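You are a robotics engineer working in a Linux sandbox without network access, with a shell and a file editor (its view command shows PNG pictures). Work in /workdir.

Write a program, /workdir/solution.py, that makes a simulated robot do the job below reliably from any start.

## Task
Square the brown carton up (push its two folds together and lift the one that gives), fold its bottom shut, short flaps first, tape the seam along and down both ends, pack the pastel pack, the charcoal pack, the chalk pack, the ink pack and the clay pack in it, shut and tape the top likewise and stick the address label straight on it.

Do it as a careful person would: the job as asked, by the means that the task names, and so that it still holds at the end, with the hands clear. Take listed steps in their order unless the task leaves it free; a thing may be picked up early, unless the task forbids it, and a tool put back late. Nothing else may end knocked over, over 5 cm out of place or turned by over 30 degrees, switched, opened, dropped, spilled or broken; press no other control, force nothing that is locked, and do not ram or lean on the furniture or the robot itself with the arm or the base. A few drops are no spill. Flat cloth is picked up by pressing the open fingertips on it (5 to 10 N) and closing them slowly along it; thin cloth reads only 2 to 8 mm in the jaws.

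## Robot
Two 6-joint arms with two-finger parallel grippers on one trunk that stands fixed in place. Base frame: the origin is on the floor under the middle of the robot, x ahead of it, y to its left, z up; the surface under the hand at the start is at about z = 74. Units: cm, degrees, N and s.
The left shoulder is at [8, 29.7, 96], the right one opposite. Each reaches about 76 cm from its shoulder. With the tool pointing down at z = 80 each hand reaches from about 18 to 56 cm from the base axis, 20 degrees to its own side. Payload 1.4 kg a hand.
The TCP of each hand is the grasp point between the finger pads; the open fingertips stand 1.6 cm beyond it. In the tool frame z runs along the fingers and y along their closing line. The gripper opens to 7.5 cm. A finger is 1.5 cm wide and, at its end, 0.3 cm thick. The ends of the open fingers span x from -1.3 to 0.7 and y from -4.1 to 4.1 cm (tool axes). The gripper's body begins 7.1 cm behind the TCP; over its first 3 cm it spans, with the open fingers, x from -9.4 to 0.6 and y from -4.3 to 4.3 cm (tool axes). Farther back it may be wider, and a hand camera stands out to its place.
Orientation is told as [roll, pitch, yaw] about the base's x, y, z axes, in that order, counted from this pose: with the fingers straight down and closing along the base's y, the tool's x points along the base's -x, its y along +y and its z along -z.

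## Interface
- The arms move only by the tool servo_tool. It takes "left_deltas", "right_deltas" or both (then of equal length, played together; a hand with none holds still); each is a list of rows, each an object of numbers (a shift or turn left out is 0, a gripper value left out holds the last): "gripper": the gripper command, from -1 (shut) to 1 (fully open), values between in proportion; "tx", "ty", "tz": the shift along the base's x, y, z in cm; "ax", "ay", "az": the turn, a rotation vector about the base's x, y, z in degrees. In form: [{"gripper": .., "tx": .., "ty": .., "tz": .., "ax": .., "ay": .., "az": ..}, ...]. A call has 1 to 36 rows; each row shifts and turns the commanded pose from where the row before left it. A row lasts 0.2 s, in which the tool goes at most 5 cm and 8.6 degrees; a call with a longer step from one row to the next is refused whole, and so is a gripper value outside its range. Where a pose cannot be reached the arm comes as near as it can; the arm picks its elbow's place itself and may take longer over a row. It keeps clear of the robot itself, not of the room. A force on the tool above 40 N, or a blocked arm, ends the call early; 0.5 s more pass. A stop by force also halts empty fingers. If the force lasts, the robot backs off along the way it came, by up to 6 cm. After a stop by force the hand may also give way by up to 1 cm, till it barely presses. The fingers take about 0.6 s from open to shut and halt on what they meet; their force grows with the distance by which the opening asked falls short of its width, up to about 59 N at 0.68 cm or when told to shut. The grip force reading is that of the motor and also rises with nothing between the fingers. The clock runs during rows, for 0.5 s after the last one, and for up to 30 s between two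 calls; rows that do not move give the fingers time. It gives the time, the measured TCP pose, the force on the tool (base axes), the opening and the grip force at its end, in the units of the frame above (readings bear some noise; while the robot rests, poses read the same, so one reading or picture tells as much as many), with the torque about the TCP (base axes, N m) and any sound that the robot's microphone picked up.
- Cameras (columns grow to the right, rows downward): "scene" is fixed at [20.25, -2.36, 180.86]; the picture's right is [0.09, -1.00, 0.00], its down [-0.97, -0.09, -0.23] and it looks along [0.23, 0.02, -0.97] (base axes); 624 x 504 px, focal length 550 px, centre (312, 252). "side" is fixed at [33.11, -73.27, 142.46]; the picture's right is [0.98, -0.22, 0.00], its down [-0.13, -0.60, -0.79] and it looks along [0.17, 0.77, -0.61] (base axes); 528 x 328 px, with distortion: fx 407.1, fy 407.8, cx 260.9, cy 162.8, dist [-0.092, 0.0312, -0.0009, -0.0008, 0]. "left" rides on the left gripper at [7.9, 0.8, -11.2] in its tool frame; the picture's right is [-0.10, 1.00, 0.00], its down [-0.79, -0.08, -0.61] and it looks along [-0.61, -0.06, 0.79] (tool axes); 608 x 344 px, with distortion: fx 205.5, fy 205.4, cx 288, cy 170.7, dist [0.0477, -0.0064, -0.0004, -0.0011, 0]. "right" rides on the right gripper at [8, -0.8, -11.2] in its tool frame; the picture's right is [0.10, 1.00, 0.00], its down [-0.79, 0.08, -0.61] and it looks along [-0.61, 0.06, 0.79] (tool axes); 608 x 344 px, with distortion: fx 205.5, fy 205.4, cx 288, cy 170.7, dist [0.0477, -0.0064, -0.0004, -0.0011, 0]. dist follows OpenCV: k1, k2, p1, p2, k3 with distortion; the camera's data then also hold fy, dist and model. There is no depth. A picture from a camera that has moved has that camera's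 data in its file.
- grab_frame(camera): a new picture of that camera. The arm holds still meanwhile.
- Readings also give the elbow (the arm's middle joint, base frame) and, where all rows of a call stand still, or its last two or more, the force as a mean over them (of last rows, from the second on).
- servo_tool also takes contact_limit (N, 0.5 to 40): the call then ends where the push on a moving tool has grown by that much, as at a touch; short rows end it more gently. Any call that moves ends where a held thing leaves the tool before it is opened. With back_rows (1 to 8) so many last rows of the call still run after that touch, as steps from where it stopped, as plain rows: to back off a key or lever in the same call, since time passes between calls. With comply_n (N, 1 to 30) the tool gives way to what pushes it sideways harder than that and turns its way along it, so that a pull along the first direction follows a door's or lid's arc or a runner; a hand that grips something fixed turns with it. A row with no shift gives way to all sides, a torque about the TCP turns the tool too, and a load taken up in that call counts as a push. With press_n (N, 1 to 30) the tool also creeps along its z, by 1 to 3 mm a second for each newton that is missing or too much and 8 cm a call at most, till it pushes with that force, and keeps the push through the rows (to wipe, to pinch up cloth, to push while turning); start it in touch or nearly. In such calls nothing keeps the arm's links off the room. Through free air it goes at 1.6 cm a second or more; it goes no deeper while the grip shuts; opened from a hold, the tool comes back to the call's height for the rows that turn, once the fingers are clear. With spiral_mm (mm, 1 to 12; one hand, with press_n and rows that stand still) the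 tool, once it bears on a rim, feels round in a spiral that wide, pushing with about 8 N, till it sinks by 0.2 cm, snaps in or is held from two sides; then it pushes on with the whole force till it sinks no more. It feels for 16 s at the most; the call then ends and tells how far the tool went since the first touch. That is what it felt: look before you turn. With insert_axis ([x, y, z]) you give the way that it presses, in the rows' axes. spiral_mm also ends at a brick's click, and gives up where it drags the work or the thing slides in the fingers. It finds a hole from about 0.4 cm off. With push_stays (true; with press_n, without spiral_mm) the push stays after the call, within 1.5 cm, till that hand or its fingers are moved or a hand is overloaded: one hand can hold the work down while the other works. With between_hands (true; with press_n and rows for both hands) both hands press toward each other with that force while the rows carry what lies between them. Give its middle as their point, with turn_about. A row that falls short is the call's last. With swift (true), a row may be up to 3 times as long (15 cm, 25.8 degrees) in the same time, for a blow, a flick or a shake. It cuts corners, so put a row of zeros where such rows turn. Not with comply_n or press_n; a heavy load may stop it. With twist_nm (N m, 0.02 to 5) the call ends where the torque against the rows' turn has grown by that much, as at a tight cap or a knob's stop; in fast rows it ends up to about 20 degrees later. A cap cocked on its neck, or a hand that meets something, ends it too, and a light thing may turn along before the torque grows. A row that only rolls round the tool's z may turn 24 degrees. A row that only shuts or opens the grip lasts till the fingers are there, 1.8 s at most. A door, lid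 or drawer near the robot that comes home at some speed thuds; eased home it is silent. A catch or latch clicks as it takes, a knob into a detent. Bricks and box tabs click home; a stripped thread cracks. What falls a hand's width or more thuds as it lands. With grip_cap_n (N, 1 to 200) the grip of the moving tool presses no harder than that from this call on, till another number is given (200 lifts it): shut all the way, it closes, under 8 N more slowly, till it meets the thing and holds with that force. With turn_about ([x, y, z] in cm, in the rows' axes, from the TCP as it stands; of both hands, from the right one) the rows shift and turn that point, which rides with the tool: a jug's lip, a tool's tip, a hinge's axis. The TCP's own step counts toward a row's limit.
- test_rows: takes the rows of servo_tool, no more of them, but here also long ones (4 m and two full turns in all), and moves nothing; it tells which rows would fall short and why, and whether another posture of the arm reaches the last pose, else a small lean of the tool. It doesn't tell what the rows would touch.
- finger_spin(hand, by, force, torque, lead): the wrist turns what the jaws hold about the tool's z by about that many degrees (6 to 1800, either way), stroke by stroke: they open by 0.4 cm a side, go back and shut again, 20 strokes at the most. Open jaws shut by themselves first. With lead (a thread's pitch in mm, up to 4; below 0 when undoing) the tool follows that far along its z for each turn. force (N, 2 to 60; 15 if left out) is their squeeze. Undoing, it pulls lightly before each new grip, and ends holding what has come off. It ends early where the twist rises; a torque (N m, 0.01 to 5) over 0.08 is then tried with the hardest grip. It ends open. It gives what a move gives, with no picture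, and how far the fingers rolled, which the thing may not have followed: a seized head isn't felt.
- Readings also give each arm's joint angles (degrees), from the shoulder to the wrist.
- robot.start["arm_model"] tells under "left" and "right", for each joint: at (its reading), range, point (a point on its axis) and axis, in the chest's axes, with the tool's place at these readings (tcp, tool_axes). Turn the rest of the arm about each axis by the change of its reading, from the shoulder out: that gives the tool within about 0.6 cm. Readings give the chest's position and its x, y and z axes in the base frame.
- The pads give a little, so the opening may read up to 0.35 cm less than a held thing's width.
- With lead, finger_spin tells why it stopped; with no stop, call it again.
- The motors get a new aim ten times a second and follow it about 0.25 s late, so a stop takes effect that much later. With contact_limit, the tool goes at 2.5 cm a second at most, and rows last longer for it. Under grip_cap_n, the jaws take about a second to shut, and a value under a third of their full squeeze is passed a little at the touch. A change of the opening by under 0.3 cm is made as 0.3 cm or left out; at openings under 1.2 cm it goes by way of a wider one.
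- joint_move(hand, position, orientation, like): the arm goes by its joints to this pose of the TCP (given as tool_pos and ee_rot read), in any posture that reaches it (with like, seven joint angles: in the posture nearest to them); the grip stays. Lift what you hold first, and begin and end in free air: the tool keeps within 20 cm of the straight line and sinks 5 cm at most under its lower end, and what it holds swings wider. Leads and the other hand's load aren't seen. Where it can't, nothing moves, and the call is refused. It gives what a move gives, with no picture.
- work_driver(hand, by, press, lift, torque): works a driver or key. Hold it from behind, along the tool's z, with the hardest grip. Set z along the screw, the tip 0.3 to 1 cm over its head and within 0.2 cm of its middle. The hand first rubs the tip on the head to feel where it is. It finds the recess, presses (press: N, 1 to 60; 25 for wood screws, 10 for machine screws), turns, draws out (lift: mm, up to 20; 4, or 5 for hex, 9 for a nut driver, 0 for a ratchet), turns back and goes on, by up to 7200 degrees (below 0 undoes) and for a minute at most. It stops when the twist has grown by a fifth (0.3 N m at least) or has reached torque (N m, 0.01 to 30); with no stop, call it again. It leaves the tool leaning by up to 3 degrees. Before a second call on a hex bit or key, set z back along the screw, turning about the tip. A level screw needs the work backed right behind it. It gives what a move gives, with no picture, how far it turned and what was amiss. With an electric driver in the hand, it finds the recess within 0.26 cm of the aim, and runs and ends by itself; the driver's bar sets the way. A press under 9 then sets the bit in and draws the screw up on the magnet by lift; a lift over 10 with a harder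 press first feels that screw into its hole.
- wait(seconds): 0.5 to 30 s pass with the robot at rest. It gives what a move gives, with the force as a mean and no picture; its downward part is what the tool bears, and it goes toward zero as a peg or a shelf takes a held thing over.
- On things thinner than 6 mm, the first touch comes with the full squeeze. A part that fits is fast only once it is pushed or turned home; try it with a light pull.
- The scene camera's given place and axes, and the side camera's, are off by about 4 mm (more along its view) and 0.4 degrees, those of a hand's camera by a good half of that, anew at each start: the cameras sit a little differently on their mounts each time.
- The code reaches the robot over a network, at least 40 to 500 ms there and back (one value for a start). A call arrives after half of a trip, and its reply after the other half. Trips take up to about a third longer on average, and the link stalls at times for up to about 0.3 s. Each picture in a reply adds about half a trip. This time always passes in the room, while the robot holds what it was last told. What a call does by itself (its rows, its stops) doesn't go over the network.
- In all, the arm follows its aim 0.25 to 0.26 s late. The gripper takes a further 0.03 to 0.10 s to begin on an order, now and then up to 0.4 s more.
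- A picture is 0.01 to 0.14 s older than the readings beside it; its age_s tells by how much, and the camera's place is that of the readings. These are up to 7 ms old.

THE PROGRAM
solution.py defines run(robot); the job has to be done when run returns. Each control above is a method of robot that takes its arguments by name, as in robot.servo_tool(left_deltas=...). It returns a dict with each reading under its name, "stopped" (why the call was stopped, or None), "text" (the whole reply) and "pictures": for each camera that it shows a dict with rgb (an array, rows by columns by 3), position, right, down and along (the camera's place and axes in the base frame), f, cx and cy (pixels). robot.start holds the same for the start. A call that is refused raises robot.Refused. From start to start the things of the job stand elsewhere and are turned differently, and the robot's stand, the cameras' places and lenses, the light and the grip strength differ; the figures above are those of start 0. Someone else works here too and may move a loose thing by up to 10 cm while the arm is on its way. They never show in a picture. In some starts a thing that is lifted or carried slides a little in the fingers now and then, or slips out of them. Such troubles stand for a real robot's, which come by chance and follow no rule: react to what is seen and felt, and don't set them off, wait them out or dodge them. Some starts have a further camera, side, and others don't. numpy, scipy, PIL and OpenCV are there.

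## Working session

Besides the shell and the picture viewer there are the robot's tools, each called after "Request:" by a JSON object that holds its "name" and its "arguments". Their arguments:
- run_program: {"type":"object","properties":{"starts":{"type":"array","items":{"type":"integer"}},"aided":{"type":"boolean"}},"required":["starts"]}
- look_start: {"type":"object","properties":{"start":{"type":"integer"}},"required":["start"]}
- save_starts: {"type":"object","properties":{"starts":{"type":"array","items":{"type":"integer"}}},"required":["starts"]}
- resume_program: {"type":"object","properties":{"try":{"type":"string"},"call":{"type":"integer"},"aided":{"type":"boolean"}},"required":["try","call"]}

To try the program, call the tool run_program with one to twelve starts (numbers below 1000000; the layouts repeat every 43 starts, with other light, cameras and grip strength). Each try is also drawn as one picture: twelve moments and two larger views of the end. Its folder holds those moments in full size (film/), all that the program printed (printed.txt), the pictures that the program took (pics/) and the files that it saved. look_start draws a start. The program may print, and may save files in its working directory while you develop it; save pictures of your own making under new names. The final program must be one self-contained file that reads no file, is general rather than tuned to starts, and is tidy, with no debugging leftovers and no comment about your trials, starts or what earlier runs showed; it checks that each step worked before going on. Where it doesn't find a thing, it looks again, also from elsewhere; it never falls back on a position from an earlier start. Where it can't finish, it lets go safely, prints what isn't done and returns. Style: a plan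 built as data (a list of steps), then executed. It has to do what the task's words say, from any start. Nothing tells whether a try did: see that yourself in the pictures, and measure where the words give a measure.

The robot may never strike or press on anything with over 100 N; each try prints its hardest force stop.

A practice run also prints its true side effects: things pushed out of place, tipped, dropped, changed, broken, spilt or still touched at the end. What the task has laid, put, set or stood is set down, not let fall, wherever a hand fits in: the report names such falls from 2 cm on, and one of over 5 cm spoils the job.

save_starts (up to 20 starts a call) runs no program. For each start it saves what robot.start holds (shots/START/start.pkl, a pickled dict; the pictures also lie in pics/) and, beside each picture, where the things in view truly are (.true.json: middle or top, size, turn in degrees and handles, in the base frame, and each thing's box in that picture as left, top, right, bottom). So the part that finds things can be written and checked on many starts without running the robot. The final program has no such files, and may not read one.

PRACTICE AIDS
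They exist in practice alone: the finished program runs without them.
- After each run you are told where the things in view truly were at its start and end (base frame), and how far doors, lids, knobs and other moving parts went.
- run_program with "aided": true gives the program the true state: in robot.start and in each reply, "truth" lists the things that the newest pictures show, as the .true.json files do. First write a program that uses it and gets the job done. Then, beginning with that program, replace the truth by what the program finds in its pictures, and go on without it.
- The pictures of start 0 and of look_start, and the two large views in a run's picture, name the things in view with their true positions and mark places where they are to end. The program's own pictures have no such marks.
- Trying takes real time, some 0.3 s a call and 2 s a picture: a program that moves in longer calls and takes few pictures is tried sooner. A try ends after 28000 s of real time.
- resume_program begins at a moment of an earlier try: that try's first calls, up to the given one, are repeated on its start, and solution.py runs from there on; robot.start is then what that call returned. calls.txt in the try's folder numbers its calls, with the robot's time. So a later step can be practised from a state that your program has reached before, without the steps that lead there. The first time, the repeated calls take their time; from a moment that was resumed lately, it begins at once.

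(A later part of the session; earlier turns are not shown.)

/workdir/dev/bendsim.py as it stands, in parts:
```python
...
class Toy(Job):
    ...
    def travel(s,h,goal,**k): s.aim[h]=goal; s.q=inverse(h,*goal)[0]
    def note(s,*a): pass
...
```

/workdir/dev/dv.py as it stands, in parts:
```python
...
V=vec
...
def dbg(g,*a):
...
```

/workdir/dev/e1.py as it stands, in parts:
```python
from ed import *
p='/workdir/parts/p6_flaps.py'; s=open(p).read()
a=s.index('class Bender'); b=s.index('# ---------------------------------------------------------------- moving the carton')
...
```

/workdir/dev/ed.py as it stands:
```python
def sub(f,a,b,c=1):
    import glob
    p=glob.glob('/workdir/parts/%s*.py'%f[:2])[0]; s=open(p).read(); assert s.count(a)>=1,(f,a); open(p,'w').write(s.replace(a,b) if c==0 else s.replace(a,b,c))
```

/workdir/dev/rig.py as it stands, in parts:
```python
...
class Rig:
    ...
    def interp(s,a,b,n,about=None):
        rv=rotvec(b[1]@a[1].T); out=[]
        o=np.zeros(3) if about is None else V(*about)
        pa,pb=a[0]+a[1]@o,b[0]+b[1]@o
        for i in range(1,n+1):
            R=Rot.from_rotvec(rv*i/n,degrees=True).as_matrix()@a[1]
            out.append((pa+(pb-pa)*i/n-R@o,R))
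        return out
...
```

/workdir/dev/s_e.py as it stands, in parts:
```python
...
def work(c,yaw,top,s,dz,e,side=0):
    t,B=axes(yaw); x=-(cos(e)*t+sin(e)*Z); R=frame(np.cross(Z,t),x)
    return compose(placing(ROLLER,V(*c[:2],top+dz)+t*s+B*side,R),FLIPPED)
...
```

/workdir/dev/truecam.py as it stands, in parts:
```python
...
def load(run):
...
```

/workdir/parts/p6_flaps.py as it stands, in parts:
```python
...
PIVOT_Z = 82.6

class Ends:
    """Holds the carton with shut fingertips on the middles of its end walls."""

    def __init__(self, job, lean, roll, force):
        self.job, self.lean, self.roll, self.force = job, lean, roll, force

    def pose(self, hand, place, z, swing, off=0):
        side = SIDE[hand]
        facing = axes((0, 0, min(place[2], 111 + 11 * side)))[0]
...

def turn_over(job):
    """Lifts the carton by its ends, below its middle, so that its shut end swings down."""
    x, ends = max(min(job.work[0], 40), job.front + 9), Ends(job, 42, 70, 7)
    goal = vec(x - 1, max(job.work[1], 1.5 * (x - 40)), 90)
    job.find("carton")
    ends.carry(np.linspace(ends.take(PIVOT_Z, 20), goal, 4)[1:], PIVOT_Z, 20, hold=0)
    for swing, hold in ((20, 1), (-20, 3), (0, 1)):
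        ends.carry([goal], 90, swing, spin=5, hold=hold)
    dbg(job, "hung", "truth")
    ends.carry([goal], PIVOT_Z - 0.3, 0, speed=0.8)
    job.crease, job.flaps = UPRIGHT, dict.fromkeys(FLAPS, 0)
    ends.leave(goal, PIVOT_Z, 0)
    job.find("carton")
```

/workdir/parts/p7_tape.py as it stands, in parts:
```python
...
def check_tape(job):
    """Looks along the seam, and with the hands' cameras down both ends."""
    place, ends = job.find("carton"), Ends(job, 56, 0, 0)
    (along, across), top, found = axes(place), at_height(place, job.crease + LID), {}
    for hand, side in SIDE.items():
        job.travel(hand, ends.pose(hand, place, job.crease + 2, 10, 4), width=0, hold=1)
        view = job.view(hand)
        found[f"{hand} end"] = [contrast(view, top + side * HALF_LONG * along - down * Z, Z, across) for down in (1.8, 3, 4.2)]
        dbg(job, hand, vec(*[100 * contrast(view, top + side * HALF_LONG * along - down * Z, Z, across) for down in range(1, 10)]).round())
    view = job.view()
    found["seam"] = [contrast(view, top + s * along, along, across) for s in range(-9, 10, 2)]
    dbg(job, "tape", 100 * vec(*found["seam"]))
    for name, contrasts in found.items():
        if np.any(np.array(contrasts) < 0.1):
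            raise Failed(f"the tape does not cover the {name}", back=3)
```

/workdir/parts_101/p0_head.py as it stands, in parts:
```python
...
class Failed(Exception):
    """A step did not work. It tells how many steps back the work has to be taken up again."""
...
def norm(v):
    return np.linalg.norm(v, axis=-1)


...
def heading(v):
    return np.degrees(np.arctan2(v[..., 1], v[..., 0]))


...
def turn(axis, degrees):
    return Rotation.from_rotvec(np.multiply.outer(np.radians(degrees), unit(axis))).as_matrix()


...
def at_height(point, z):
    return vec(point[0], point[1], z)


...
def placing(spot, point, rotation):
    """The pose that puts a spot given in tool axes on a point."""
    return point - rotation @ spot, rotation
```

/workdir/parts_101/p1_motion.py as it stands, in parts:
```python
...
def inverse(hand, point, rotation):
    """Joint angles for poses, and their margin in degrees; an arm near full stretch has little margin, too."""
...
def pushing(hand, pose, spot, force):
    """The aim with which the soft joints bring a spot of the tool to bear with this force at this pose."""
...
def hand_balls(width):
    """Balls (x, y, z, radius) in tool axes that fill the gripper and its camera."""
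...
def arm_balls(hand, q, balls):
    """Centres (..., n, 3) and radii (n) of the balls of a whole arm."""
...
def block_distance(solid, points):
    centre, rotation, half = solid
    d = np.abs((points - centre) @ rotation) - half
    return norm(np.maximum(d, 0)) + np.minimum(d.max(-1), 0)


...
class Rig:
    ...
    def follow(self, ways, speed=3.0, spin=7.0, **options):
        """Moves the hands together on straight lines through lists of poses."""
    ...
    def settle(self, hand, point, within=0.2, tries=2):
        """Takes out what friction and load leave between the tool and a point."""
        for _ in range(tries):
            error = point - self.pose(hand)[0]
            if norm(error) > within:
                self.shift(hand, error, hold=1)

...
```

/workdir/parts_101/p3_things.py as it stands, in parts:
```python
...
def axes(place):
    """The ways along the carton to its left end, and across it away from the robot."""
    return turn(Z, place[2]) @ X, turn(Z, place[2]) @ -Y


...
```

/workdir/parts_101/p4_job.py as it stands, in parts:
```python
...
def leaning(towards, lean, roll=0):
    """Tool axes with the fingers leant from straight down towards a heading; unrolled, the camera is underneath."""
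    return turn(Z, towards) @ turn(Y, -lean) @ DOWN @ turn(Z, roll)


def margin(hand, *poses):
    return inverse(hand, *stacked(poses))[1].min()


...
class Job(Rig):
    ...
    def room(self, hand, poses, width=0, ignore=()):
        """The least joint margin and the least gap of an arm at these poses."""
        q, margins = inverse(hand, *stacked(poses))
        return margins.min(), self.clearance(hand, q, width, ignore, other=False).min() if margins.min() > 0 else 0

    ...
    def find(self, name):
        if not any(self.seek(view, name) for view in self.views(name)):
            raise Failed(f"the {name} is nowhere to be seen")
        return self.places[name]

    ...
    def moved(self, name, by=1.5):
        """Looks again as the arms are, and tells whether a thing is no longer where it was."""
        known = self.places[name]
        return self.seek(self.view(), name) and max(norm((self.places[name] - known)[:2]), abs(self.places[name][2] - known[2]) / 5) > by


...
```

```bash
cd /workdir/dev; python3 - <<'E'
from dv import *
g=pickle.load(open('/workdir/runs/103_start10/ck_12.pkl','rb'))[0]
def pose(hand,place,z,swing,off,lean,roll,lim):
    side=SIDE[hand]; facing=axes((0,0,min(place[2],lim)))[0]
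    return placing(TIP,at_height(place,z)+(11.7+off)*side*axes(place)[0],turn(facing,-swing)@leaning(heading(-side*facing),lean,-roll*side))
for h,lims in (('left',(122,110)),('right',(100,))):
 for lim in lims:
  for lean in (38,42):
    for roll in (45,70,90,-45,-70):
        ms=[];gc=[];gm=[];gt=[]
        for crease in (91.3,84.3):
          g.crease=crease
          for x in (39,43):
            for yaw in (80,100,120,140,155):
                p=V(x,0,yaw); g.note('carton',p); P=[pose(h,p,crease-2.5,10,o,lean,roll,lim) for o in (0,2.5)]
                ms.append(margin(h,*P)); b=hand_balls(0)[6:]
                for pp in P:
                    c,r=arm_balls(h,inverse(h,*pp)[0],b)
                    for L,k in ((gc,'carton'),(gm,'mount'),(gt,'table')): L.append((block_distance(g.solids[k],c)-r).min())
        print(h,lim,lean,roll,'margin %d carton %.1f mount %.1f table %.1f'%(min(ms),min(gc),min(gm),min(gt)))
E
```

```text
left 122 38 45 margin 20 carton 1.4 mount -3.2 table 10.5
left 122 38 70 margin 18 carton 0.9 mount -1.6 table 10.2
left 122 38 90 margin 15 carton 0.7 mount 0.0 table 9.9
left 122 38 -45 margin -16 carton 1.1 mount 0.2 table 10.1
left 122 38 -70 margin -44 carton 1.2 mount -2.2 table 9.8
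left 122 42 45 margin 16 carton 1.5 mount -4.1 table 10.2
left 122 42 70 margin 14 carton 0.9 mount -2.4 table 9.9
left 122 42 90 margin 12 carton 0.7 mount -0.6 table 9.7
left 122 42 -45 margin -19 carton 1.3 mount -0.2 table 9.9
left 122 42 -70 margin -46 carton 1.4 mount -2.4 table 9.6
left 110 38 45 margin 22 carton 1.0 mount -2.1 table 10.5
left 110 38 70 margin 20 carton 0.8 mount -1.6 table 10.2
left 110 38 90 margin 19 carton 0.1 mount 0.0 table 9.9
left 110 38 -45 margin -16 carton 1.1 mount 0.2 table 10.1
left 110 38 -70 margin -44 carton 1.2 mount -1.8 table 9.8
left 110 42 45 margin 20 carton 1.0 mount -2.1 table 10.2
left 110 42 70 margin 18 carton 0.6 mount -2.4 table 9.9
left 110 42 90 margin 16 carton -0.0 mount -0.6 table 9.7
left 110 42 -45 margin -19 carton 1.3 mount -0.2 table 9.9
left 110 42 -70 margin -46 carton 1.4 mount -1.9 table 9.6
right 100 38 45 margin -3 carton 0.3 mount 8.0 table 10.5
right 100 38 70 margin -5 carton 0.4 mount 7.5 table 10.0
right 100 38 90 margin -6 carton 0.5 mount 7.3 table 9.8
right 100 38 -45 margin -16 carton -0.5 mount 10.2 table 10.1
right 100 38 -70 margin -44 carton -0.5 mount 9.3 table 9.8
right 100 42 45 margin -3 carton 0.3 mount 8.0 table 10.2
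right 100 42 70 margin -5 carton 0.5 mount 7.4 table 9.8
right 100 42 90 margin -6 carton 0.6 mount 7.2 table 9.6
right 100 42 -45 margin -19 carton -0.5 mount 10.0 table 9.9
right 100 42 -70 margin -46 carton -0.7 mount 9.3 table 9.6
```

```bash
cd /workdir/dev; python3 - <<'E'
from ed import sub
s=open('/workdir/parts/p6_flaps.py').read()
a=s.index('class Ends:'); b=s.index('def turn_over')
s=s[:a]+'''class Clamp:
    """Holds the carton with shut fingertips on the middles of its end walls, or of its sides.

    Fingers that lean by 42 degrees or less get a hold on the card; flatter ones reach farther, but slide.
    """

    def __init__(self, job, z, lean, roll, force, swing=10, sideways=False):
        self.job, self.z, self.lean, self.roll, self.force, self.swing, self.sideways = job, z, lean, roll, force, swing, sideways

    def axis(self, place, limit=(0, 180)):
        return axes((0, 0, np.clip(place[2] - 90 * self.sideways, *limit)))[0]

    def pose(self, hand, place, off=0, up=0):
        side, half = SIDE[hand], HALF_SHORT if self.sideways else HALF_LONG
        facing = self.axis(place, vec(69, 111) + 11 * side)
        rotation = turn(facing, -self.swing) @ leaning(heading(-side * facing), self.lean, -self.roll * side)
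        return placing(TIP, at_height(place, self.z + up) + (half + 0.5 + off) * side * self.axis(place), rotation)

    def reaches(self, *places):
        rooms = [self.job.room(hand, [self.pose(hand, place, off) for place in places for off in (0, 2.5)], 0, ("carton", *PACKS)) for hand in SIDE]
        return all(joints > 0 and gap > -0.5 for joints, gap in rooms)

    def carry(self, places, up=0, share=1, speed=1, spin=4, hold=1):
        self.job.follow({hand: [pushing(hand, self.pose(hand, place, 0, up), TIP, 0.45 * Z * (up > 1) - share * self.force * side * self.axis(place))
                                for place in places] for hand, side in SIDE.items()}, speed, spin, hold=hold)

    def take(self):
        job = self.job
        for _ in range(3):
            for hand in SIDE:
                job.travel(hand, self.pose(hand, job.places["carton"], 2.5), width=0, hold=1)
            if not job.moved("carton"):
                break
        place = job.places["carton"][:3]
        for hand in SIDE:
            job.settle(hand, self.pose(hand, place, 2.5)[0], 0.25, 1)
        for share in (0, 1):
            self.carry([place], share=share, hold=share)
        return place

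    def leave(self, place):
        self.job.follow({hand: [self.pose(hand, place, off, up) for off, up in ((0, 0), (2.5, 0), (3, 3))] for hand in SIDE}, speed=1.5)
        self.job.note("carton", place)


def choose_clamp(job, place, goal):
    """A hold that brings the carton to a goal, or else as far towards it as can be, and that place."""
    z, lean = job.crease - 2.5, np.interp(job.work[0], (41, 43.5), (50, 56))
    for share in (1, 0.6, 0.3):
        to = place + share * (goal - place)
        for swing in (10, 25, 40, -10):
            clamps = [Clamp(job, z, 42, 70, 6, swing)] * (max(place[2], to[2]) < 120) + [Clamp(job, z, lean, 10, 5, swing)]
            for clamp in clamps + [Clamp(job, z, 42, 70, 6, swing, True)] * (min(place[2], to[2]) > 120):
                if clamp.reaches(place, to):
                    return clamp, to
    raise Failed("the carton is out of reach")


def steer(job, yaw, slack=1):
    """Slides and turns the carton to the work place, unless it is near enough."""
    goal = vec(*job.work, yaw)
    for _ in range(5):
        place = job.find("carton")[:3]
        if norm((place - goal)[:2]) < 2.5 * slack and abs(place[2] - yaw) < 5 * slack ** 2:
            return
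        clamp, to = choose_clamp(job, place, goal)
        clamp.carry(np.linspace(clamp.take(), to, 6)[1:], speed=1.2, hold=2)
        clamp.leave(to)
    raise Failed("the carton would not follow the fingers")


'''+'''def turn_over(job):
    """Lifts the carton by its ends, below its middle, so that its shut end swings down."""
    steer(job, 90, 1.8)
    x, clamp = max(min(job.work[0], 40), job.front + 9), Clamp(job, PIVOT_Z, 42, 70, 7, 20)
    goal = vec(x - 1, max(job.work[1], 1.5 * (x - 40)), 90)
    clamp.carry(np.linspace(clamp.take(), goal, 4)[1:], hold=0)
    for clamp.swing, hold in ((20, 1), (-20, 3), (0, 1)):
        clamp.carry([goal], 7.4, spin=5, hold=hold)
    dbg(job, "hung", "truth")
    clamp.carry([goal], -0.3, speed=0.8)
    job.crease, job.flaps = UPRIGHT, dict.fromkeys(FLAPS, 0)
    clamp.leave(goal)
    job.find("carton")
'''
open('/workdir/parts/p6_flaps.py','w').write(s)
sub('p7','place, ends = job.find("carton"), Ends(job, 56, 0, 0)','place, clamp = job.find("carton"), Clamp(job, job.crease + 2, 56, 0, 0)')
sub('p7','ends.pose(hand, place, job.crease + 2, 10, 4)','clamp.pose(hand, place, 4)')
E
grep -n "Ends" ../parts/*.py; python3 - <<'E'
from dv import *
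g=pickle.load(open('/workdir/runs/103_start10/ck_12.pkl','rb'))[0]
for crease in (91.3,84.3):
  g.crease=crease
  for yaw,goal in ((90,90),(153,153),(100,153),(153,90)):
    print('crease',crease,yaw,'->',goal)
    for y in (10,0,-10):
        row=[]
        for x in (33,37,41,45,48,52):
            try:
                p=V(x,y,yaw); G=V(41,0,goal); c,to=choose_clamp(g,p,G); row.append('%s%d/%d %.1f'%('S' if c.sideways else 'E',c.lean,c.swing,norm(to-p)/max(norm(G-p),1e-6)))
            except Failed: row.append('--')
        print('   y',y,' '.join('%-12s'%r for r in row))
E
```

```text
crease 91.3 90 -> 90Traceback (most recent call last):
  File "<stdin>", line 11, in <module>
  File "/workdir/parts/p6_flaps.py", line 251, in choose_clamp
    clamps = [Clamp(job, z, 42, 70, 6, swing)] * (max(place[2], to[2]) < 120) + [Clamp(job, z, lean, 10, 5, swing)]
             ~~~~~~~~~~~~~~~~~~~~~~~~~~~~~~~~~~^~~~~~~~~~~~~~~~~~~~~~~~~~~~~~
TypeError: can't multiply sequence by non-int of type 'numpy.bool'
```

```bash
cd /workdir/dev; python3 - <<'E'
from ed import sub
sub('p6','''            clamps = [Clamp(job, z, 42, 70, 6, swing)] * (max(place[2], to[2]) < 120) + [Clamp(job, z, lean, 10, 5, swing)]
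            for clamp in clamps + [Clamp(job, z, 42, 70, 6, swing, True)] * (min(place[2], to[2]) > 120):
                if clamp.reaches(place, to):
''','''            for fits, clamp in ((max(place[2], to[2]) < 120, Clamp(job, z, 42, 70, 6, swing)), (True, Clamp(job, z, lean, 10, 5, swing)),
                                (min(place[2], to[2]) > 120, Clamp(job, z, 42, 70, 6, swing, True))):
                if fits and clamp.reaches(place, to):
''')
E
cat > t1.py <<'E'
from dv import *
g=pickle.load(open('/workdir/runs/103_start10/ck_12.pkl','rb'))[0]
for crease in (91.3,84.3):
  g.crease=crease
  for yaw,goal in ((90,90),(153,153),(100,153),(153,90)):
    print('crease',crease,yaw,'->',goal)
    for y in (10,0,-10):
        row=[]
        for x in (33,37,41,45,48,52):
            try:
                p=V(x,y,yaw); G=V(41,0,goal); c,to=choose_clamp(g,p,G); row.append('%s%d/%d %.1f'%('S' if c.sideways else 'E',c.lean,c.swing,norm(to-p)/max(norm(G-p),1e-6)))
            except Failed: row.append('--')
        print('   y',y,' '.join('%-12s'%r for r in row))
E
python3 t1.py
```

```text
crease 91.3 90 -> 90
   y 10 E42/10 1.0   E42/10 1.0   E42/10 1.0   E42/10 1.0   E42/10 1.0   E42/10 1.0  
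   y 0 E42/10 1.0   E42/10 1.0   E42/10 0.0   E42/10 1.0   E42/10 1.0   E42/10 1.0  
   y -10 E42/10 1.0   E42/10 1.0   E42/10 1.0   E42/10 1.0   E42/10 1.0   E42/10 1.0  
crease 91.3 153 -> 153
   y 10 S42/10 1.0   S42/10 1.0   E53/10 1.0   S42/10 1.0   S42/10 1.0   S42/25 1.0  
   y 0 S42/10 1.0   S42/10 1.0   E53/10 0.0   S42/10 1.0   S42/10 1.0   S42/25 1.0  
   y -10 S42/10 1.0   S42/10 1.0   E53/10 1.0   S42/10 1.0   E53/25 1.0   S42/25 1.0  
crease 91.3 100 -> 153
   y 10 E53/10 1.0   E53/10 1.0   E53/10 1.0   E53/10 1.0   E53/10 1.0   E53/10 1.0  
   y 0 E53/10 1.0   E53/10 1.0   E53/10 1.0   E53/10 1.0   E53/10 1.0   E53/10 1.0  
   y -10 E53/10 1.0   E53/10 1.0   E53/10 1.0   E53/10 1.0   E53/10 1.0   E53/25 1.0  
crease 91.3 153 -> 90
   y 10 S42/10 0.3   S42/10 0.3   E53/10 1.0   E53/25 1.0   E53/25 1.0   E53/40 1.0  
   y 0 S42/10 0.3   S42/10 0.3   E53/10 1.0   E53/25 1.0   E53/25 1.0   E53/40 1.0  
   y -10 S42/10 0.3   S42/10 0.3   E53/10 1.0   E53/25 1.0   E53/25 1.0   E53/40 1.0  
crease 84.3 90 -> 90
   y 10 E42/10 1.0   E42/10 1.0   E42/10 1.0   E42/10 1.0   E42/10 1.0   E42/10 1.0  
   y 0 E42/10 1.0   E42/10 1.0   E42/10 0.0   E42/10 1.0   E42/10 1.0   E42/10 1.0  
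   y -10 E42/10 1.0   E42/10 1.0   E42/10 1.0   E42/10 1.0   E42/10 1.0   E42/10 1.0  
crease 84.3 153 -> 153
   y 10 S42/-10 1.0  S42/10 1.0   E53/10 1.0   S42/10 1.0   S42/10 1.0   S42/25 1.0  
   y 0 S42/-10 1.0  S42/10 1.0   E53/10 0.0   E53/10 1.0   S42/10 1.0   S42/25 1.0  
   y -10 S42/-10 1.0  S42/10 1.0   E53/10 1.0   E53/10 1.0   S42/10 1.0   S42/25 1.0  
crease 84.3 100 -> 153
   y 10 E53/10 1.0   E53/10 1.0   E53/10 1.0   E53/10 1.0   E53/10 1.0   E53/10 1.0  
   y 0 E53/10 1.0   E53/10 1.0   E53/10 1.0   E53/10 1.0   E53/10 1.0   E53/10 1.0  
   y -10 E53/10 1.0   E53/10 1.0   E53/10 1.0   E53/10 1.0   E53/10 1.0   E53/10 1.0  
crease 84.3 153 -> 90
   y 10 S42/-10 0.3  S42/10 0.3   E53/10 1.0   E53/25 1.0   E53/25 1.0   E53/40 1.0  
   y 0 S42/-10 0.3  S42/10 0.3   E53/10 1.0   E53/10 1.0   E53/25 1.0   E53/40 1.0  
   y -10 S42/-10 0.3  S42/10 0.3   E53/10 1.0   E53/10 1.0   E53/25 1.0   E53/40 1.0  
```

```bash
cd /workdir; cat parts/p5_square.py; sed -n 1,180p parts/p3_things.py
```

```text
# ---------------------------------------------------------------- squaring the carton and standing it up

JAWS, PITCH = 3.5, 15
SHUT_TIP, OUTER_TIP = vec(-0.3, 0, 1.6), vec(-0.3, JAWS / 2, 1.6)
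FOLDING_YAW, TAPING_YAW = 105, 153


def fold_axes(hand, yaw, lean, pitch=0):
    """Tool axes for a fold. A hand that would lean towards the robot is pitched forward, to spare its wrist."""
    pitch = max(pitch, max(88 - yaw, 0) * max(lean - 30, 0) / 22)
    return turn(Z, yaw - 90) @ turn(X, -lean * SIDE[hand]) @ turn(Y, -pitch) @ DOWN


def notch(angle):
    """Where a corner of this angle lies between the half open fingers."""
    return vec(-0.3, 0, 1.6 - JAWS / 2 * cos(angle / 2) / sin(angle / 2))


def beside_folds(place, aside, up):
    along, across = axes(place)
    middle = at_height(place, TABLE + up) + aside * across
    return {hand: placing(SHUT_TIP, middle + 20 * side * along, fold_axes(hand, place[2], 32 * (side > 0))) for hand, side in SIDE.items()}


def reach_folds(job):
    """Sets the shut fingertips on the table beside the two folds. Tells how far from their middle they are."""
    def mark(aside):
        rooms = [job.room(hand, [pose, shifted(pose, 4 * Z)], 0, ("table", "carton"))
                 for hand, pose in beside_folds(job.places["flat"], aside, 0).items()]
        return sum(min(joints, 10) / 3 + 2 * min(gap, 1.2) for joints, gap in rooms) - 0.15 * abs(aside)

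    for _ in range(3):
        aside = max(np.arange(-3.5, 3.6, 0.5), key=mark)
        for hand, pose in beside_folds(job.places["flat"], aside, 7).items():
            job.travel(hand, pose, width=0, hold=1)
        if not job.moved("flat"):
            break
    for up, speed in ((2, 1.2), (-0.6, 0.3)):
        job.follow({hand: [shifted(pose, job.aim[hand][0] - job.pose(hand)[0])]
                    for hand, pose in beside_folds(job.places["flat"], aside, up).items()}, speed, hold=1)
    dbg(job, "touch", aside, mark(aside), [job.spot(hand, SHUT_TIP) for hand in SIDE], job.force("left"), job.force("right"))
    if max(job.spot(hand, SHUT_TIP)[2] for hand in SIDE) > TABLE + 1.5:
        raise Failed("a fingertip found no room beside its fold")
    return aside


class Folds:
    """Pushes the flat carton's folds together between a fingertip of each hand."""

    def __init__(self, job, spot):
        self.job, self.spots, self.yaw = job, {"left": spot, "right": SHUT_TIP}, job.places["flat"][2]
        self.along = axes(job.places["flat"])[0]
        self.left = self.tip("left")
        self.right = at_height(self.left - 37.4 * self.along, self.tip("right")[2] + 0.1)

    def tip(self, hand):
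        return self.job.spot(hand, self.spots[hand])

    def squeeze(self, force, lean, tilt=0, down=0):
        """Pushes with the left fold lifted to a tilt, and tells how far apart the fingertips are."""
        left = self.left - 37 * (1 - cos(tilt)) * self.along + 37 * sin(tilt) * Z
        push = force * unit(self.right - left)
        self.job.follow({"left": [bearing("left", self.spots["left"], left, fold_axes("left", self.yaw, lean), push - down * Z)],
                         "right": [self.pusher(-push)]}, speed=1, spin=3, hold=1)
        return norm(self.tip("left") - self.tip("right"))

    def pusher(self, force):
        return bearing("right", SHUT_TIP, self.right, fold_axes("right", self.yaw, 0), force - Z)

    def buckle(self, lean, down):
        """Pushes ever harder while lifting the left fold. Tells whether it gave."""
        self.job.line("right", self.pusher(3 * self.along), speed=1, hold=1)
        gaps = [self.squeeze(7, lean, down=down)]
        dbg(self.job, "height", self.tip("left")[2] - self.left[2])
        self.left, self.right = self.tip("left"), self.tip("right")
        for force in range(8, 27, 3):
            gaps.append(self.squeeze(force, lean + 25, 18))
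            if gaps[-1] < max(gaps) - 1:
                break
        dbg(self.job, "gaps", force, vec(*gaps), "truth")
        return 1 < max(gaps) - gaps[-1] < 3.5

    def lay_down(self, lean):
        self.squeeze(5, lean + 25, 18)
        self.left, self.right = self.left - 2 * self.along, self.right - 2 * self.along
        self.squeeze(4, lean, 1)
        self.left, self.right = self.left + 1.2 * self.along + 0.3 * Z, self.right - 0.8 * self.along
        self.squeeze(0, lean, 1)


def raise_tip(job, height):
    level = job.pose("left")[0][2] + height
    for _ in range(10):
        if level - job.pose("left")[0][2] > 0.07:
            job.shift("left", Z * min(level - job.pose("left")[0][2] + 0.15, 0.5), hold=1)


def loosen(job, height):
    """Makes the creases give for the first time: a fingertip at this height has to meet the left fold at its very hinge."""
    raise_tip(job, height)
    folds = Folds(job, SHUT_TIP)
    gave = folds.buckle(32, 0 if height else 2)
    folds.lay_down(32)
    return gave


def straddle_fold(job, floor):
    """Brings the left hand's half open fingers over the left fold, the outer one just over the table."""
    tip, yaw = job.spot("left", SHUT_TIP), job.places["flat"][2]
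    over, down = (placing(OUTER_TIP, at_height(tip, floor + up), fold_axes("left", yaw, 15)) for up in (3, 0.2))
    job.line("left", shifted(job.aim["left"], 3 * Z), over, width=JAWS, hold=2)
    job.line("left", shifted(down, job.aim["left"][0] - job.pose("left")[0]), speed=0.5, hold=1)
    job.settle("left", down[0], 0.15)
    dbg(job, "straddled", job.spot("left", OUTER_TIP)[2] - floor, "truth")


def wall_way(yaw, angle):
    return cos(angle) * axes((0, 0, yaw))[0] + sin(angle) * Z


def lying_spot(job):
    return vec(min(job.work[0], job.front + 22.5), job.work[1], TABLE)


def on_corner(foot, yaw, angle, seat, push=None):
    """The left hand's aim with the lifted fold between its fingers, and its force; the right fold is at the foot."""
    corner = foot + 15.3 * wall_way(yaw, 0) + 22.2 * wall_way(yaw, angle)
    force = min(12, 0.15 * norm(foot - corner) / sin(angle)) * unit(foot - corner) if push is None else push * wall_way(yaw, angle + 90)
    force, share = force - seat * wall_way(yaw, angle), min(1, (angle - 35) / 45)
    rotation = fold_axes("left", yaw, min(60, 90 - angle / 2), PITCH * share)
    return bearing("left", (1 - share) * OUTER_TIP + share * notch(angle), corner, rotation, force), force


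def open_up(job, aside):
    """Opens the buckled carton while sliding it to the work place. Tells where its right fold then is."""
    start, first = at_height(job.spot("right", SHUT_TIP), TABLE + 0.6), job.places["flat"][2]
    end = lying_spot(job) + vec(aside, -4, 0.6)
    for angle, share, lean, seat, push in ((50, 0.2, 4, 1, None), (65, 0.6, 15, 1, None), (80, 1, 28, 1, None), (88, 1, 30, 3, 1.5)):
        foot, yaw = start + share * (end - start), first + share * (90 - first)
        aim, force = on_corner(foot, yaw, angle, seat, push)
        pusher = bearing("right", SHUT_TIP, foot, fold_axes("right", yaw, lean), (0.7 - force @ wall_way(yaw, 0)) * wall_way(yaw, 0) - 0.7 * Z)
        job.follow({"left": [aim], "right": [pusher]}, speed=1.5, spin=3)
        dbg(job, "opening", angle, job.spot("right", SHUT_TIP) - foot, "truth")
    foot = at_height(job.spot("right", SHUT_TIP), TABLE + 0.5)
    job.shift("right", 5 * Z - 6 * Y, speed=2)
    job.solids["carton"] = standing((foot[0] - aside, foot[1] + HALF_SHORT, 90), (16.5, 25, 22.8))
    job.park("right")
    return foot


def set_creases(job, foot):
    """Pushes the carton past square and onto a long side, and holds it there till its creases have set. It springs back to square."""
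    def on_top(angle, force):
        point = foot + 15.3 * (sin(angle) * Z + (0.7 * cos(angle) - 0.7) * Y)
        return bearing("left", OUTER_TIP, point, fold_axes("left", 90, 5 + angle / 2, PITCH), -force * Z)

    job.line("left", *[on_corner(foot, 90, angle, 3, 1.5)[0] for angle in (105, 120, 132)], speed=2, spin=4)
    dbg(job, "leant", job.spot("left", notch(132)) - foot, "truth")
    job.line("left", on_top(45, 6), speed=1.2, spin=4)
    job.wait(20)
    height = job.spot("left", OUTER_TIP)[2] - TABLE
    dbg(job, "bent", job.spot("left", OUTER_TIP) - foot, "truth")
    job.line("left", on_top(60, 2), on_top(75, 0), on_top(90, 0), shifted(on_top(90, 0), 5 * Z), speed=1.5, hold=2)
    job.note("tube", vec(lying_spot(job)[0], foot[1] - 2, 90))
    if abs(height - 11.3) > 2:
        raise Failed("the carton got away while its creases were bent")


def square(job):
    for height in (0, 0.3, 0.45):
        job.find("flat")
        aside = reach_folds(job)
        floor = job.spot("left", SHUT_TIP)[2]
        if loosen(job, height):
            straddle_fold(job, floor)
            folds = Folds(job, OUTER_TIP)
            if folds.buckle(15, 0):
                set_creases(job, open_up(job, aside))
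                job.find("tube")
                return
            folds.lay_down(15)
        job.follow({hand: [shifted(job.aim[hand], 7 * Z)] for hand in SIDE})
    raise Failed("neither fold gave")


def flap_pinch(centre, yaw, tipped, lead, depth=5):
    """The pose that holds the upper flap of the lying carton when that is tipped up by an angle."""
    body = turn(Z, yaw - 90) @ turn(Y, tipped)
    flap = body @ turn(Y, lead)
    return placing(TIP, centre + body @ vec(-4.7, 2.5, 7.5) - (FLAP - depth) * flap[:, 0], flap @ turn(Z, -48) @ frame(X, Y))


def stand_up(job):
    """Takes the carton by a bottom flap and stands it on its top flaps."""
    def entering(depth, lead, up):
        point, rotation = flap_pinch(centre, yaw, 0, 0, depth)
        return placing(TIP, point + rotation @ TIP + up * Z, turn(axes(place)[0], lead) @ rotation)

    job.park("right")
    for _ in range(3):
        place = job.places["tube"]
        centre, yaw = at_height(place, TABLE + HALF_SHORT + 0.1) + 2 * HALF_SHORT * cos(place[3]) * axes(place)[0], place[2]
        job.travel("left", entering(-3, 25, 2), width=OPEN, hold=1)
        if not job.moved("tube", 2):
            break
    job.line("left", entering(4.5, 20, 0.7), speed=1.5, hold=1)
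    job.grip("left", 0, grip_cap_n=200)
    dbg(job, "pinched", job.width("left"), "truth")
    if not 0.1 < job.width("left") < 1:
        raise Failed("the fingers missed the flap")
    path = []
    for tipped in range(10, 91, 8):
        share = np.interp(tipped, (16, 70), (0, 1))
        at = at_height(centre + share * (at_height(job.work, 0) - centre), TABLE + 2.5 + 12.5 * sin(tipped) + HALF_SHORT * cos(tipped))
        path.append(flap_pinch(at, yaw + share * (FOLDING_YAW - yaw), tipped, np.interp(tipped, (10, 45, 90), (15, 5, 10)), 4.5))
    job.line("left", *path, speed=2.5, spin=5, hold=2)
    dbg(job, "hung", "truth")
    stood = at_height(job.work, 86.4)
    job.line("left", flap_pinch(stood + 0.2 * Z, FOLDING_YAW, 90, 4, 4.5), flap_pinch(stood, FOLDING_YAW, 90, 0, 4.5), speed=1, spin=3, hold=1)
    job.grip("left", 3.75)
    job.line("left", flap_pinch(stood, FOLDING_YAW, 90, 0, -2.5), speed=2, hold=1)
    job.note("carton", vec(*job.work, FOLDING_YAW))
    job.find("carton")

# ---------------------------------------------------------------- the things; a place is (x, y, yaw)

PACKS = {"pastel": ("orange", vec(8.5, 5.6, 2.4)), "charcoal": ("dark", vec(10, 4, 2.2)),
         "chalk": ("green", vec(8.2, 5.2, 2.8)), "ink": ("blue", vec(6.2, 4.2, 4)), "clay": ("red", vec(7, 4.5, 2.4))}
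LABEL, LABEL_Z = vec(11.4, 7.6, 0), 81.5
GUN_Z, ROLL, ROLLER, GUN_WEIGHT_AT = 76.9, vec(13, 2.6, 0), vec(23.5, -3.5, 0), vec(11, 1, 0)
HALF_LONG, HALF_SHORT, FLAP = 11.2, 7.7, 7.5
FLAPS = ("left", "right", "near", "far")
BOTTOM_UP, UPRIGHT, LID = 91.3, 84.3, 0.55  # the heights of the upper short flaps' creases, and of the shut lid over them


def on(place, local, z=0):
    """Points given in a place's own axes, their heights counted from z."""
    return vec(place[0], place[1], z) + np.asarray(local) @ turn(Z, place[2]).T


def standing(place, size, floor=TABLE):
    return block((place[0], place[1], floor + size[2] / 2), vec(*size) / 2, turn(Z, place[2]))


def disc(centre, radius, low, high):
    return np.array([centre + vec(radius * cos(a), radius * sin(a), z) for a in range(0, 360, 20) for z in (low, high)])


def flat_panels(place):
    panels = ((7.5, 22, 25.3, 0.2), (-11, 15, 24.5, 0.4), (11, 15, 24.5, 0.8), (-7.5, 22, 25.3, 1.1))
    return [block(on(place, (s, 0, up), TABLE), (long / 2, wide / 2, 0.18), turn(Z, place[2])) for s, long, wide, up in panels]


def flat_shape(place):
    return [corners(panel) for panel in flat_panels(place)]


def gun_handle(place):
    return [on(place, corners(block((0.3, 0, 0), (6.3, 1.15, 1.5))), GUN_Z), on(place, disc(ROLL, 3.6, 2.7, 2.8), GUN_Z)]


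def gun_roll(place):
    return [on(place, disc(ROLL, 5.3, -2.4, 2.4), GUN_Z)]


def label_shape(place, z=LABEL_Z):
    return [corners(standing(place, LABEL, z))]


def middle(points):
    return points[:, :2].mean(0)


def find_flat(view, near=None):
    """The place of the flat carton; its yaw runs along its length, to the left."""
    weights = view.weights(brown=1, mat=-1)
    spots = [near[:2]] if near is not None else [middle(p) for p in view.patches(TABLE, 60, "brown") if middle(p)[0] < 70]
    starts = [(x + dx, y + dy, yaw) for x, y in spots[:3] for dx in (-4, 0, 4) for dy in (-4, 0, 4) for yaw in range(50, 131, 10)]
    if starts:
        place = view.fit([(flat_shape, weights)], starts, (2, 2, 5))
        if view.share(flat_shape(place), "brown")[0] > 0.85:
            return place
    return None


def axes(place):
    """The ways along the carton to its left end, and across it away from the robot."""
    return turn(Z, place[2]) @ X, turn(Z, place[2]) @ -Y


def tube_shape(place):
    """The walls of the squared carton that lies on a long side; a fourth value is the angle at its corners."""
    along, across = axes(place)
    foot = [at_height(place, TABLE) + side * HALF_LONG * along for side in (-1, 1)]
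    ring = foot + [point + 2 * HALF_SHORT * (sin(place[3]) * Z + cos(place[3]) * along) for point in foot[::-1]]
    return [np.array([point + end * across for point in (ring[i - 1], ring[i]) for end in (-12.4, 12.4)]) for i in range(4)]


def carton_shape(place, crease, flaps):
    """The standing carton with its flaps folded by these angles; a fourth value is the angle at its corners."""
    a, b = turn(Z, place[2] + (90 - place[3]) / 2) @ X * HALF_LONG, turn(Z, place[2] + (90 + place[3]) / 2) @ X * HALF_SHORT
    parts, floor = [], []
    for out, edge, angle in zip((a, -a, b, -b), (b, b, a, a), (flaps[name] for name in FLAPS)):
        rim = at_height(place, crease + 0.2) + out + np.array([edge, -edge])
        inward = -unit(out - edge * (out @ edge) / (edge @ edge))
        floor.append(rim - (crease + 0.2 - TABLE) * Z)
        parts += [np.vstack([rim, floor[-1]]), np.vstack([rim, rim + FLAP * (cos(angle) * Z + sin(angle) * inward)])]
    return parts + [np.vstack(floor)] * (crease == UPRIGHT)


def find_brown(view, shape, near, slack=4):
    """The place and corner angle with which a shape of the carton fits the picture."""
    weights = view.weights(brown=1, orange=0.5, mat=-1)
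    expected, scale = np.r_[near[:3], 90], vec(1, 1, 4, slack)
    far = [middle(patch) for patch in view.patches(TABLE + 10, 80, "brown", "orange") if norm(middle(patch) - near[:2]) < 25]
    for starts in ([expected + (x, y, yaw, 0) for x in (-2, 0, 2) for y in (-2, 0, 2) for yaw in (-10, 0, 10)],
                   [(x, y, near[2] + yaw, 90) for x, y in far[:2] for yaw in range(-90, 90, 15)]):
        if starts:
            place = view.fit([(shape, weights)], starts, (1, 1, 4, 4), lambda values: 4 * np.abs((values - expected) / scale).sum())
            bare, count = view.share(shape(place), "mat")
            brown = view.share(shape(place), "brown", "orange")[0]
            if bare < 0.06 and brown > 0.55 and count > 0.35 * view.outline(shape(place)).sum():
                return place
    return None


def find_pack(view, name, likely, floor=TABLE):
    """The place of a pack that lies flat at a height, at a spot that is likely."""
    colour, size = PACKS[name]

    def shape(place, grown=0):
        return [corners(standing(place, size + (grown, grown, 0), floor))]

    def band(place):
        return [on(place, size * [(x, y, 1) for x in (0.14, 0.42) for y in (-0.46, 0.46)], floor)]

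    body = view.weights(-1, **{"grey": 0.3, "white": 0.3, "brown": -0.7, colour: 1})
    layers = [(shape, 1.3 * body), (lambda place: shape(place, 1.6), -0.3 * body), (band, view.weights(white=0.7, **{colour: -0.7}))]
    best, best_mark = None, 0.55
    for x, y in [spot for spot in view.spots(floor + size[2], 4, colour) if likely(spot)][:8]:
        starts = [(x + d * cos(yaw), y + d * sin(yaw), yaw) for yaw in range(0, 360, 20) for d in (0, 1.5, 3)]
        place = view.fit(layers, starts, (1, 1, 8))
        (own, count), (wide, wide_count) = (view.share(shape(place, grown), colour, "white", "grey") for grown in (0, 2.4))
        spill = (wide * wide_count - own * count) / max(wide_count - count, 1)
        mark = min(own, 3 * view.share(shape(place), colour)[0], 0.2 + view.share(band(place), "white", "grey")[0],
                   1.3 * count / max(view.outline(shape(place)).sum(), 1)) - 0.6 * max(spill - 0.25, 0)
        if mark > best_mark:
            best, best_mark = place, mark
    return best


def find_gun(view, near=None):
    """The place of the tape gun's handle; its yaw points to the nose."""
    layers = [(gun_handle, view.weights(-1, red=1)), (gun_roll, view.weights(-1, red=0.5, orange=1, yellow=0.5, brown=0.4))]
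    spots = [middle(patch) for patch in view.patches(GUN_Z + 2, 8, "red")]
    starts = [(*(spot - turn(Z, yaw)[:2] @ part), yaw) for spot in spots for part in (0 * ROLL, ROLL) for yaw in range(-180, 180, 15)]
    starts = starts if near is None else [near] + [start for start in starts if norm(near[:2] - start[:2]) < 14]
    if starts:
        place = view.fit(layers, starts, (1, 1, 5))
        (red, count), (roll, _) = view.share(gun_handle(place)[:1], "red"), view.share(gun_roll(place), "red", "orange", "brown")
        if red > 0.7 and roll > 0.7 and count > 0.4 * view.outline(gun_handle(place)[:1]).sum() > 0:
            return place
    return None


def find_label(view, z=LABEL_Z, near=None):
    """The place of the address label; its yaw runs along its length."""
    weights = view.weights(-1, white=1, grey=-0.2, dark=-0.5)
    best, best_mark = None, 0.45
    for patch in view.patches(z, 25, "white"):
        x, y = middle(patch)
        if np.ptp(patch, axis=0).max() > 20 or (norm(near[:2] - (x, y)) > 14 if near is not None else not (45 < x < 95 and -45 < y < 5)):
            continue
        place = view.fit([(lambda p: label_shape(p, z), weights)], [(x, y, yaw) for yaw in range(-90, 90, 10)], (1, 1, 5))
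        rim = on(place, [(x, y, 0) for x in range(-2, 7) for y in (-4.8, 4.8)], z)
        mark = view.share(label_shape(place, z), "white", "grey")[0] - np.mean(view.colour_at(rim) == "white")
        if mark > best_mark:
            best, best_mark = vec(place[0], place[1], wrap(place[2], 180)), mark
    return best


def find_room(view):
    """The table's front edge, and solids for the wall, the board and the cloth."""
    patches = view.patches(TABLE, 40, "mat")
    if not patches:
        raise Failed("the table is not in view")
    mat = np.vstack([patch for patch in patches if abs(middle(patch)[1] - 5) < 50 and 15 < middle(patch)[0] < 95])
    front, left = np.percentile(mat[:, 0], 0.3), np.percentile(mat[:, 1], 99.8)
    lines = np.arange(0, 31, 3)
    ends = np.array([np.max(mat[abs(mat[:, 1] - y) < 1, 0], initial=55) for y in lines])
    slope = np.median([(ends[j] - ends[i]) / (lines[j] - lines[i]) for j in range(len(lines)) for i in range(j)])
    board = (np.median(ends - slope * lines), 0, -np.degrees(np.arctan(np.clip(slope, -0.3, 0.3))))
    right = max([y for y in range(-20, 0) if view.colour_at(on(board, (3.5, y, 0), TABLE)) == "mat"], default=-20)
    solids = {"wall": block((50, max(left, 40) + 6, 110), (90, 5, 60)),
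              "board": block(on(board, (5, right + 30, 95)), (5, 30, 21), turn(Z, board[2]))}
    cloth = [patch for patch in view.patches(TABLE + 2, 25, "yellow") if middle(patch)[1] < -30]
    low, high = np.percentile(cloth[0], (0.5, 99.5), axis=0) if cloth else (vec(35, -70, 76), vec(65, -42, 76))
    solids["cloth"] = block((low + high) / 2, (high - low) / 2 + (0, 0, 3))
    return front, solids


def around(place, distance):
    return lambda spot: norm(spot - place[:2]) < distance
```

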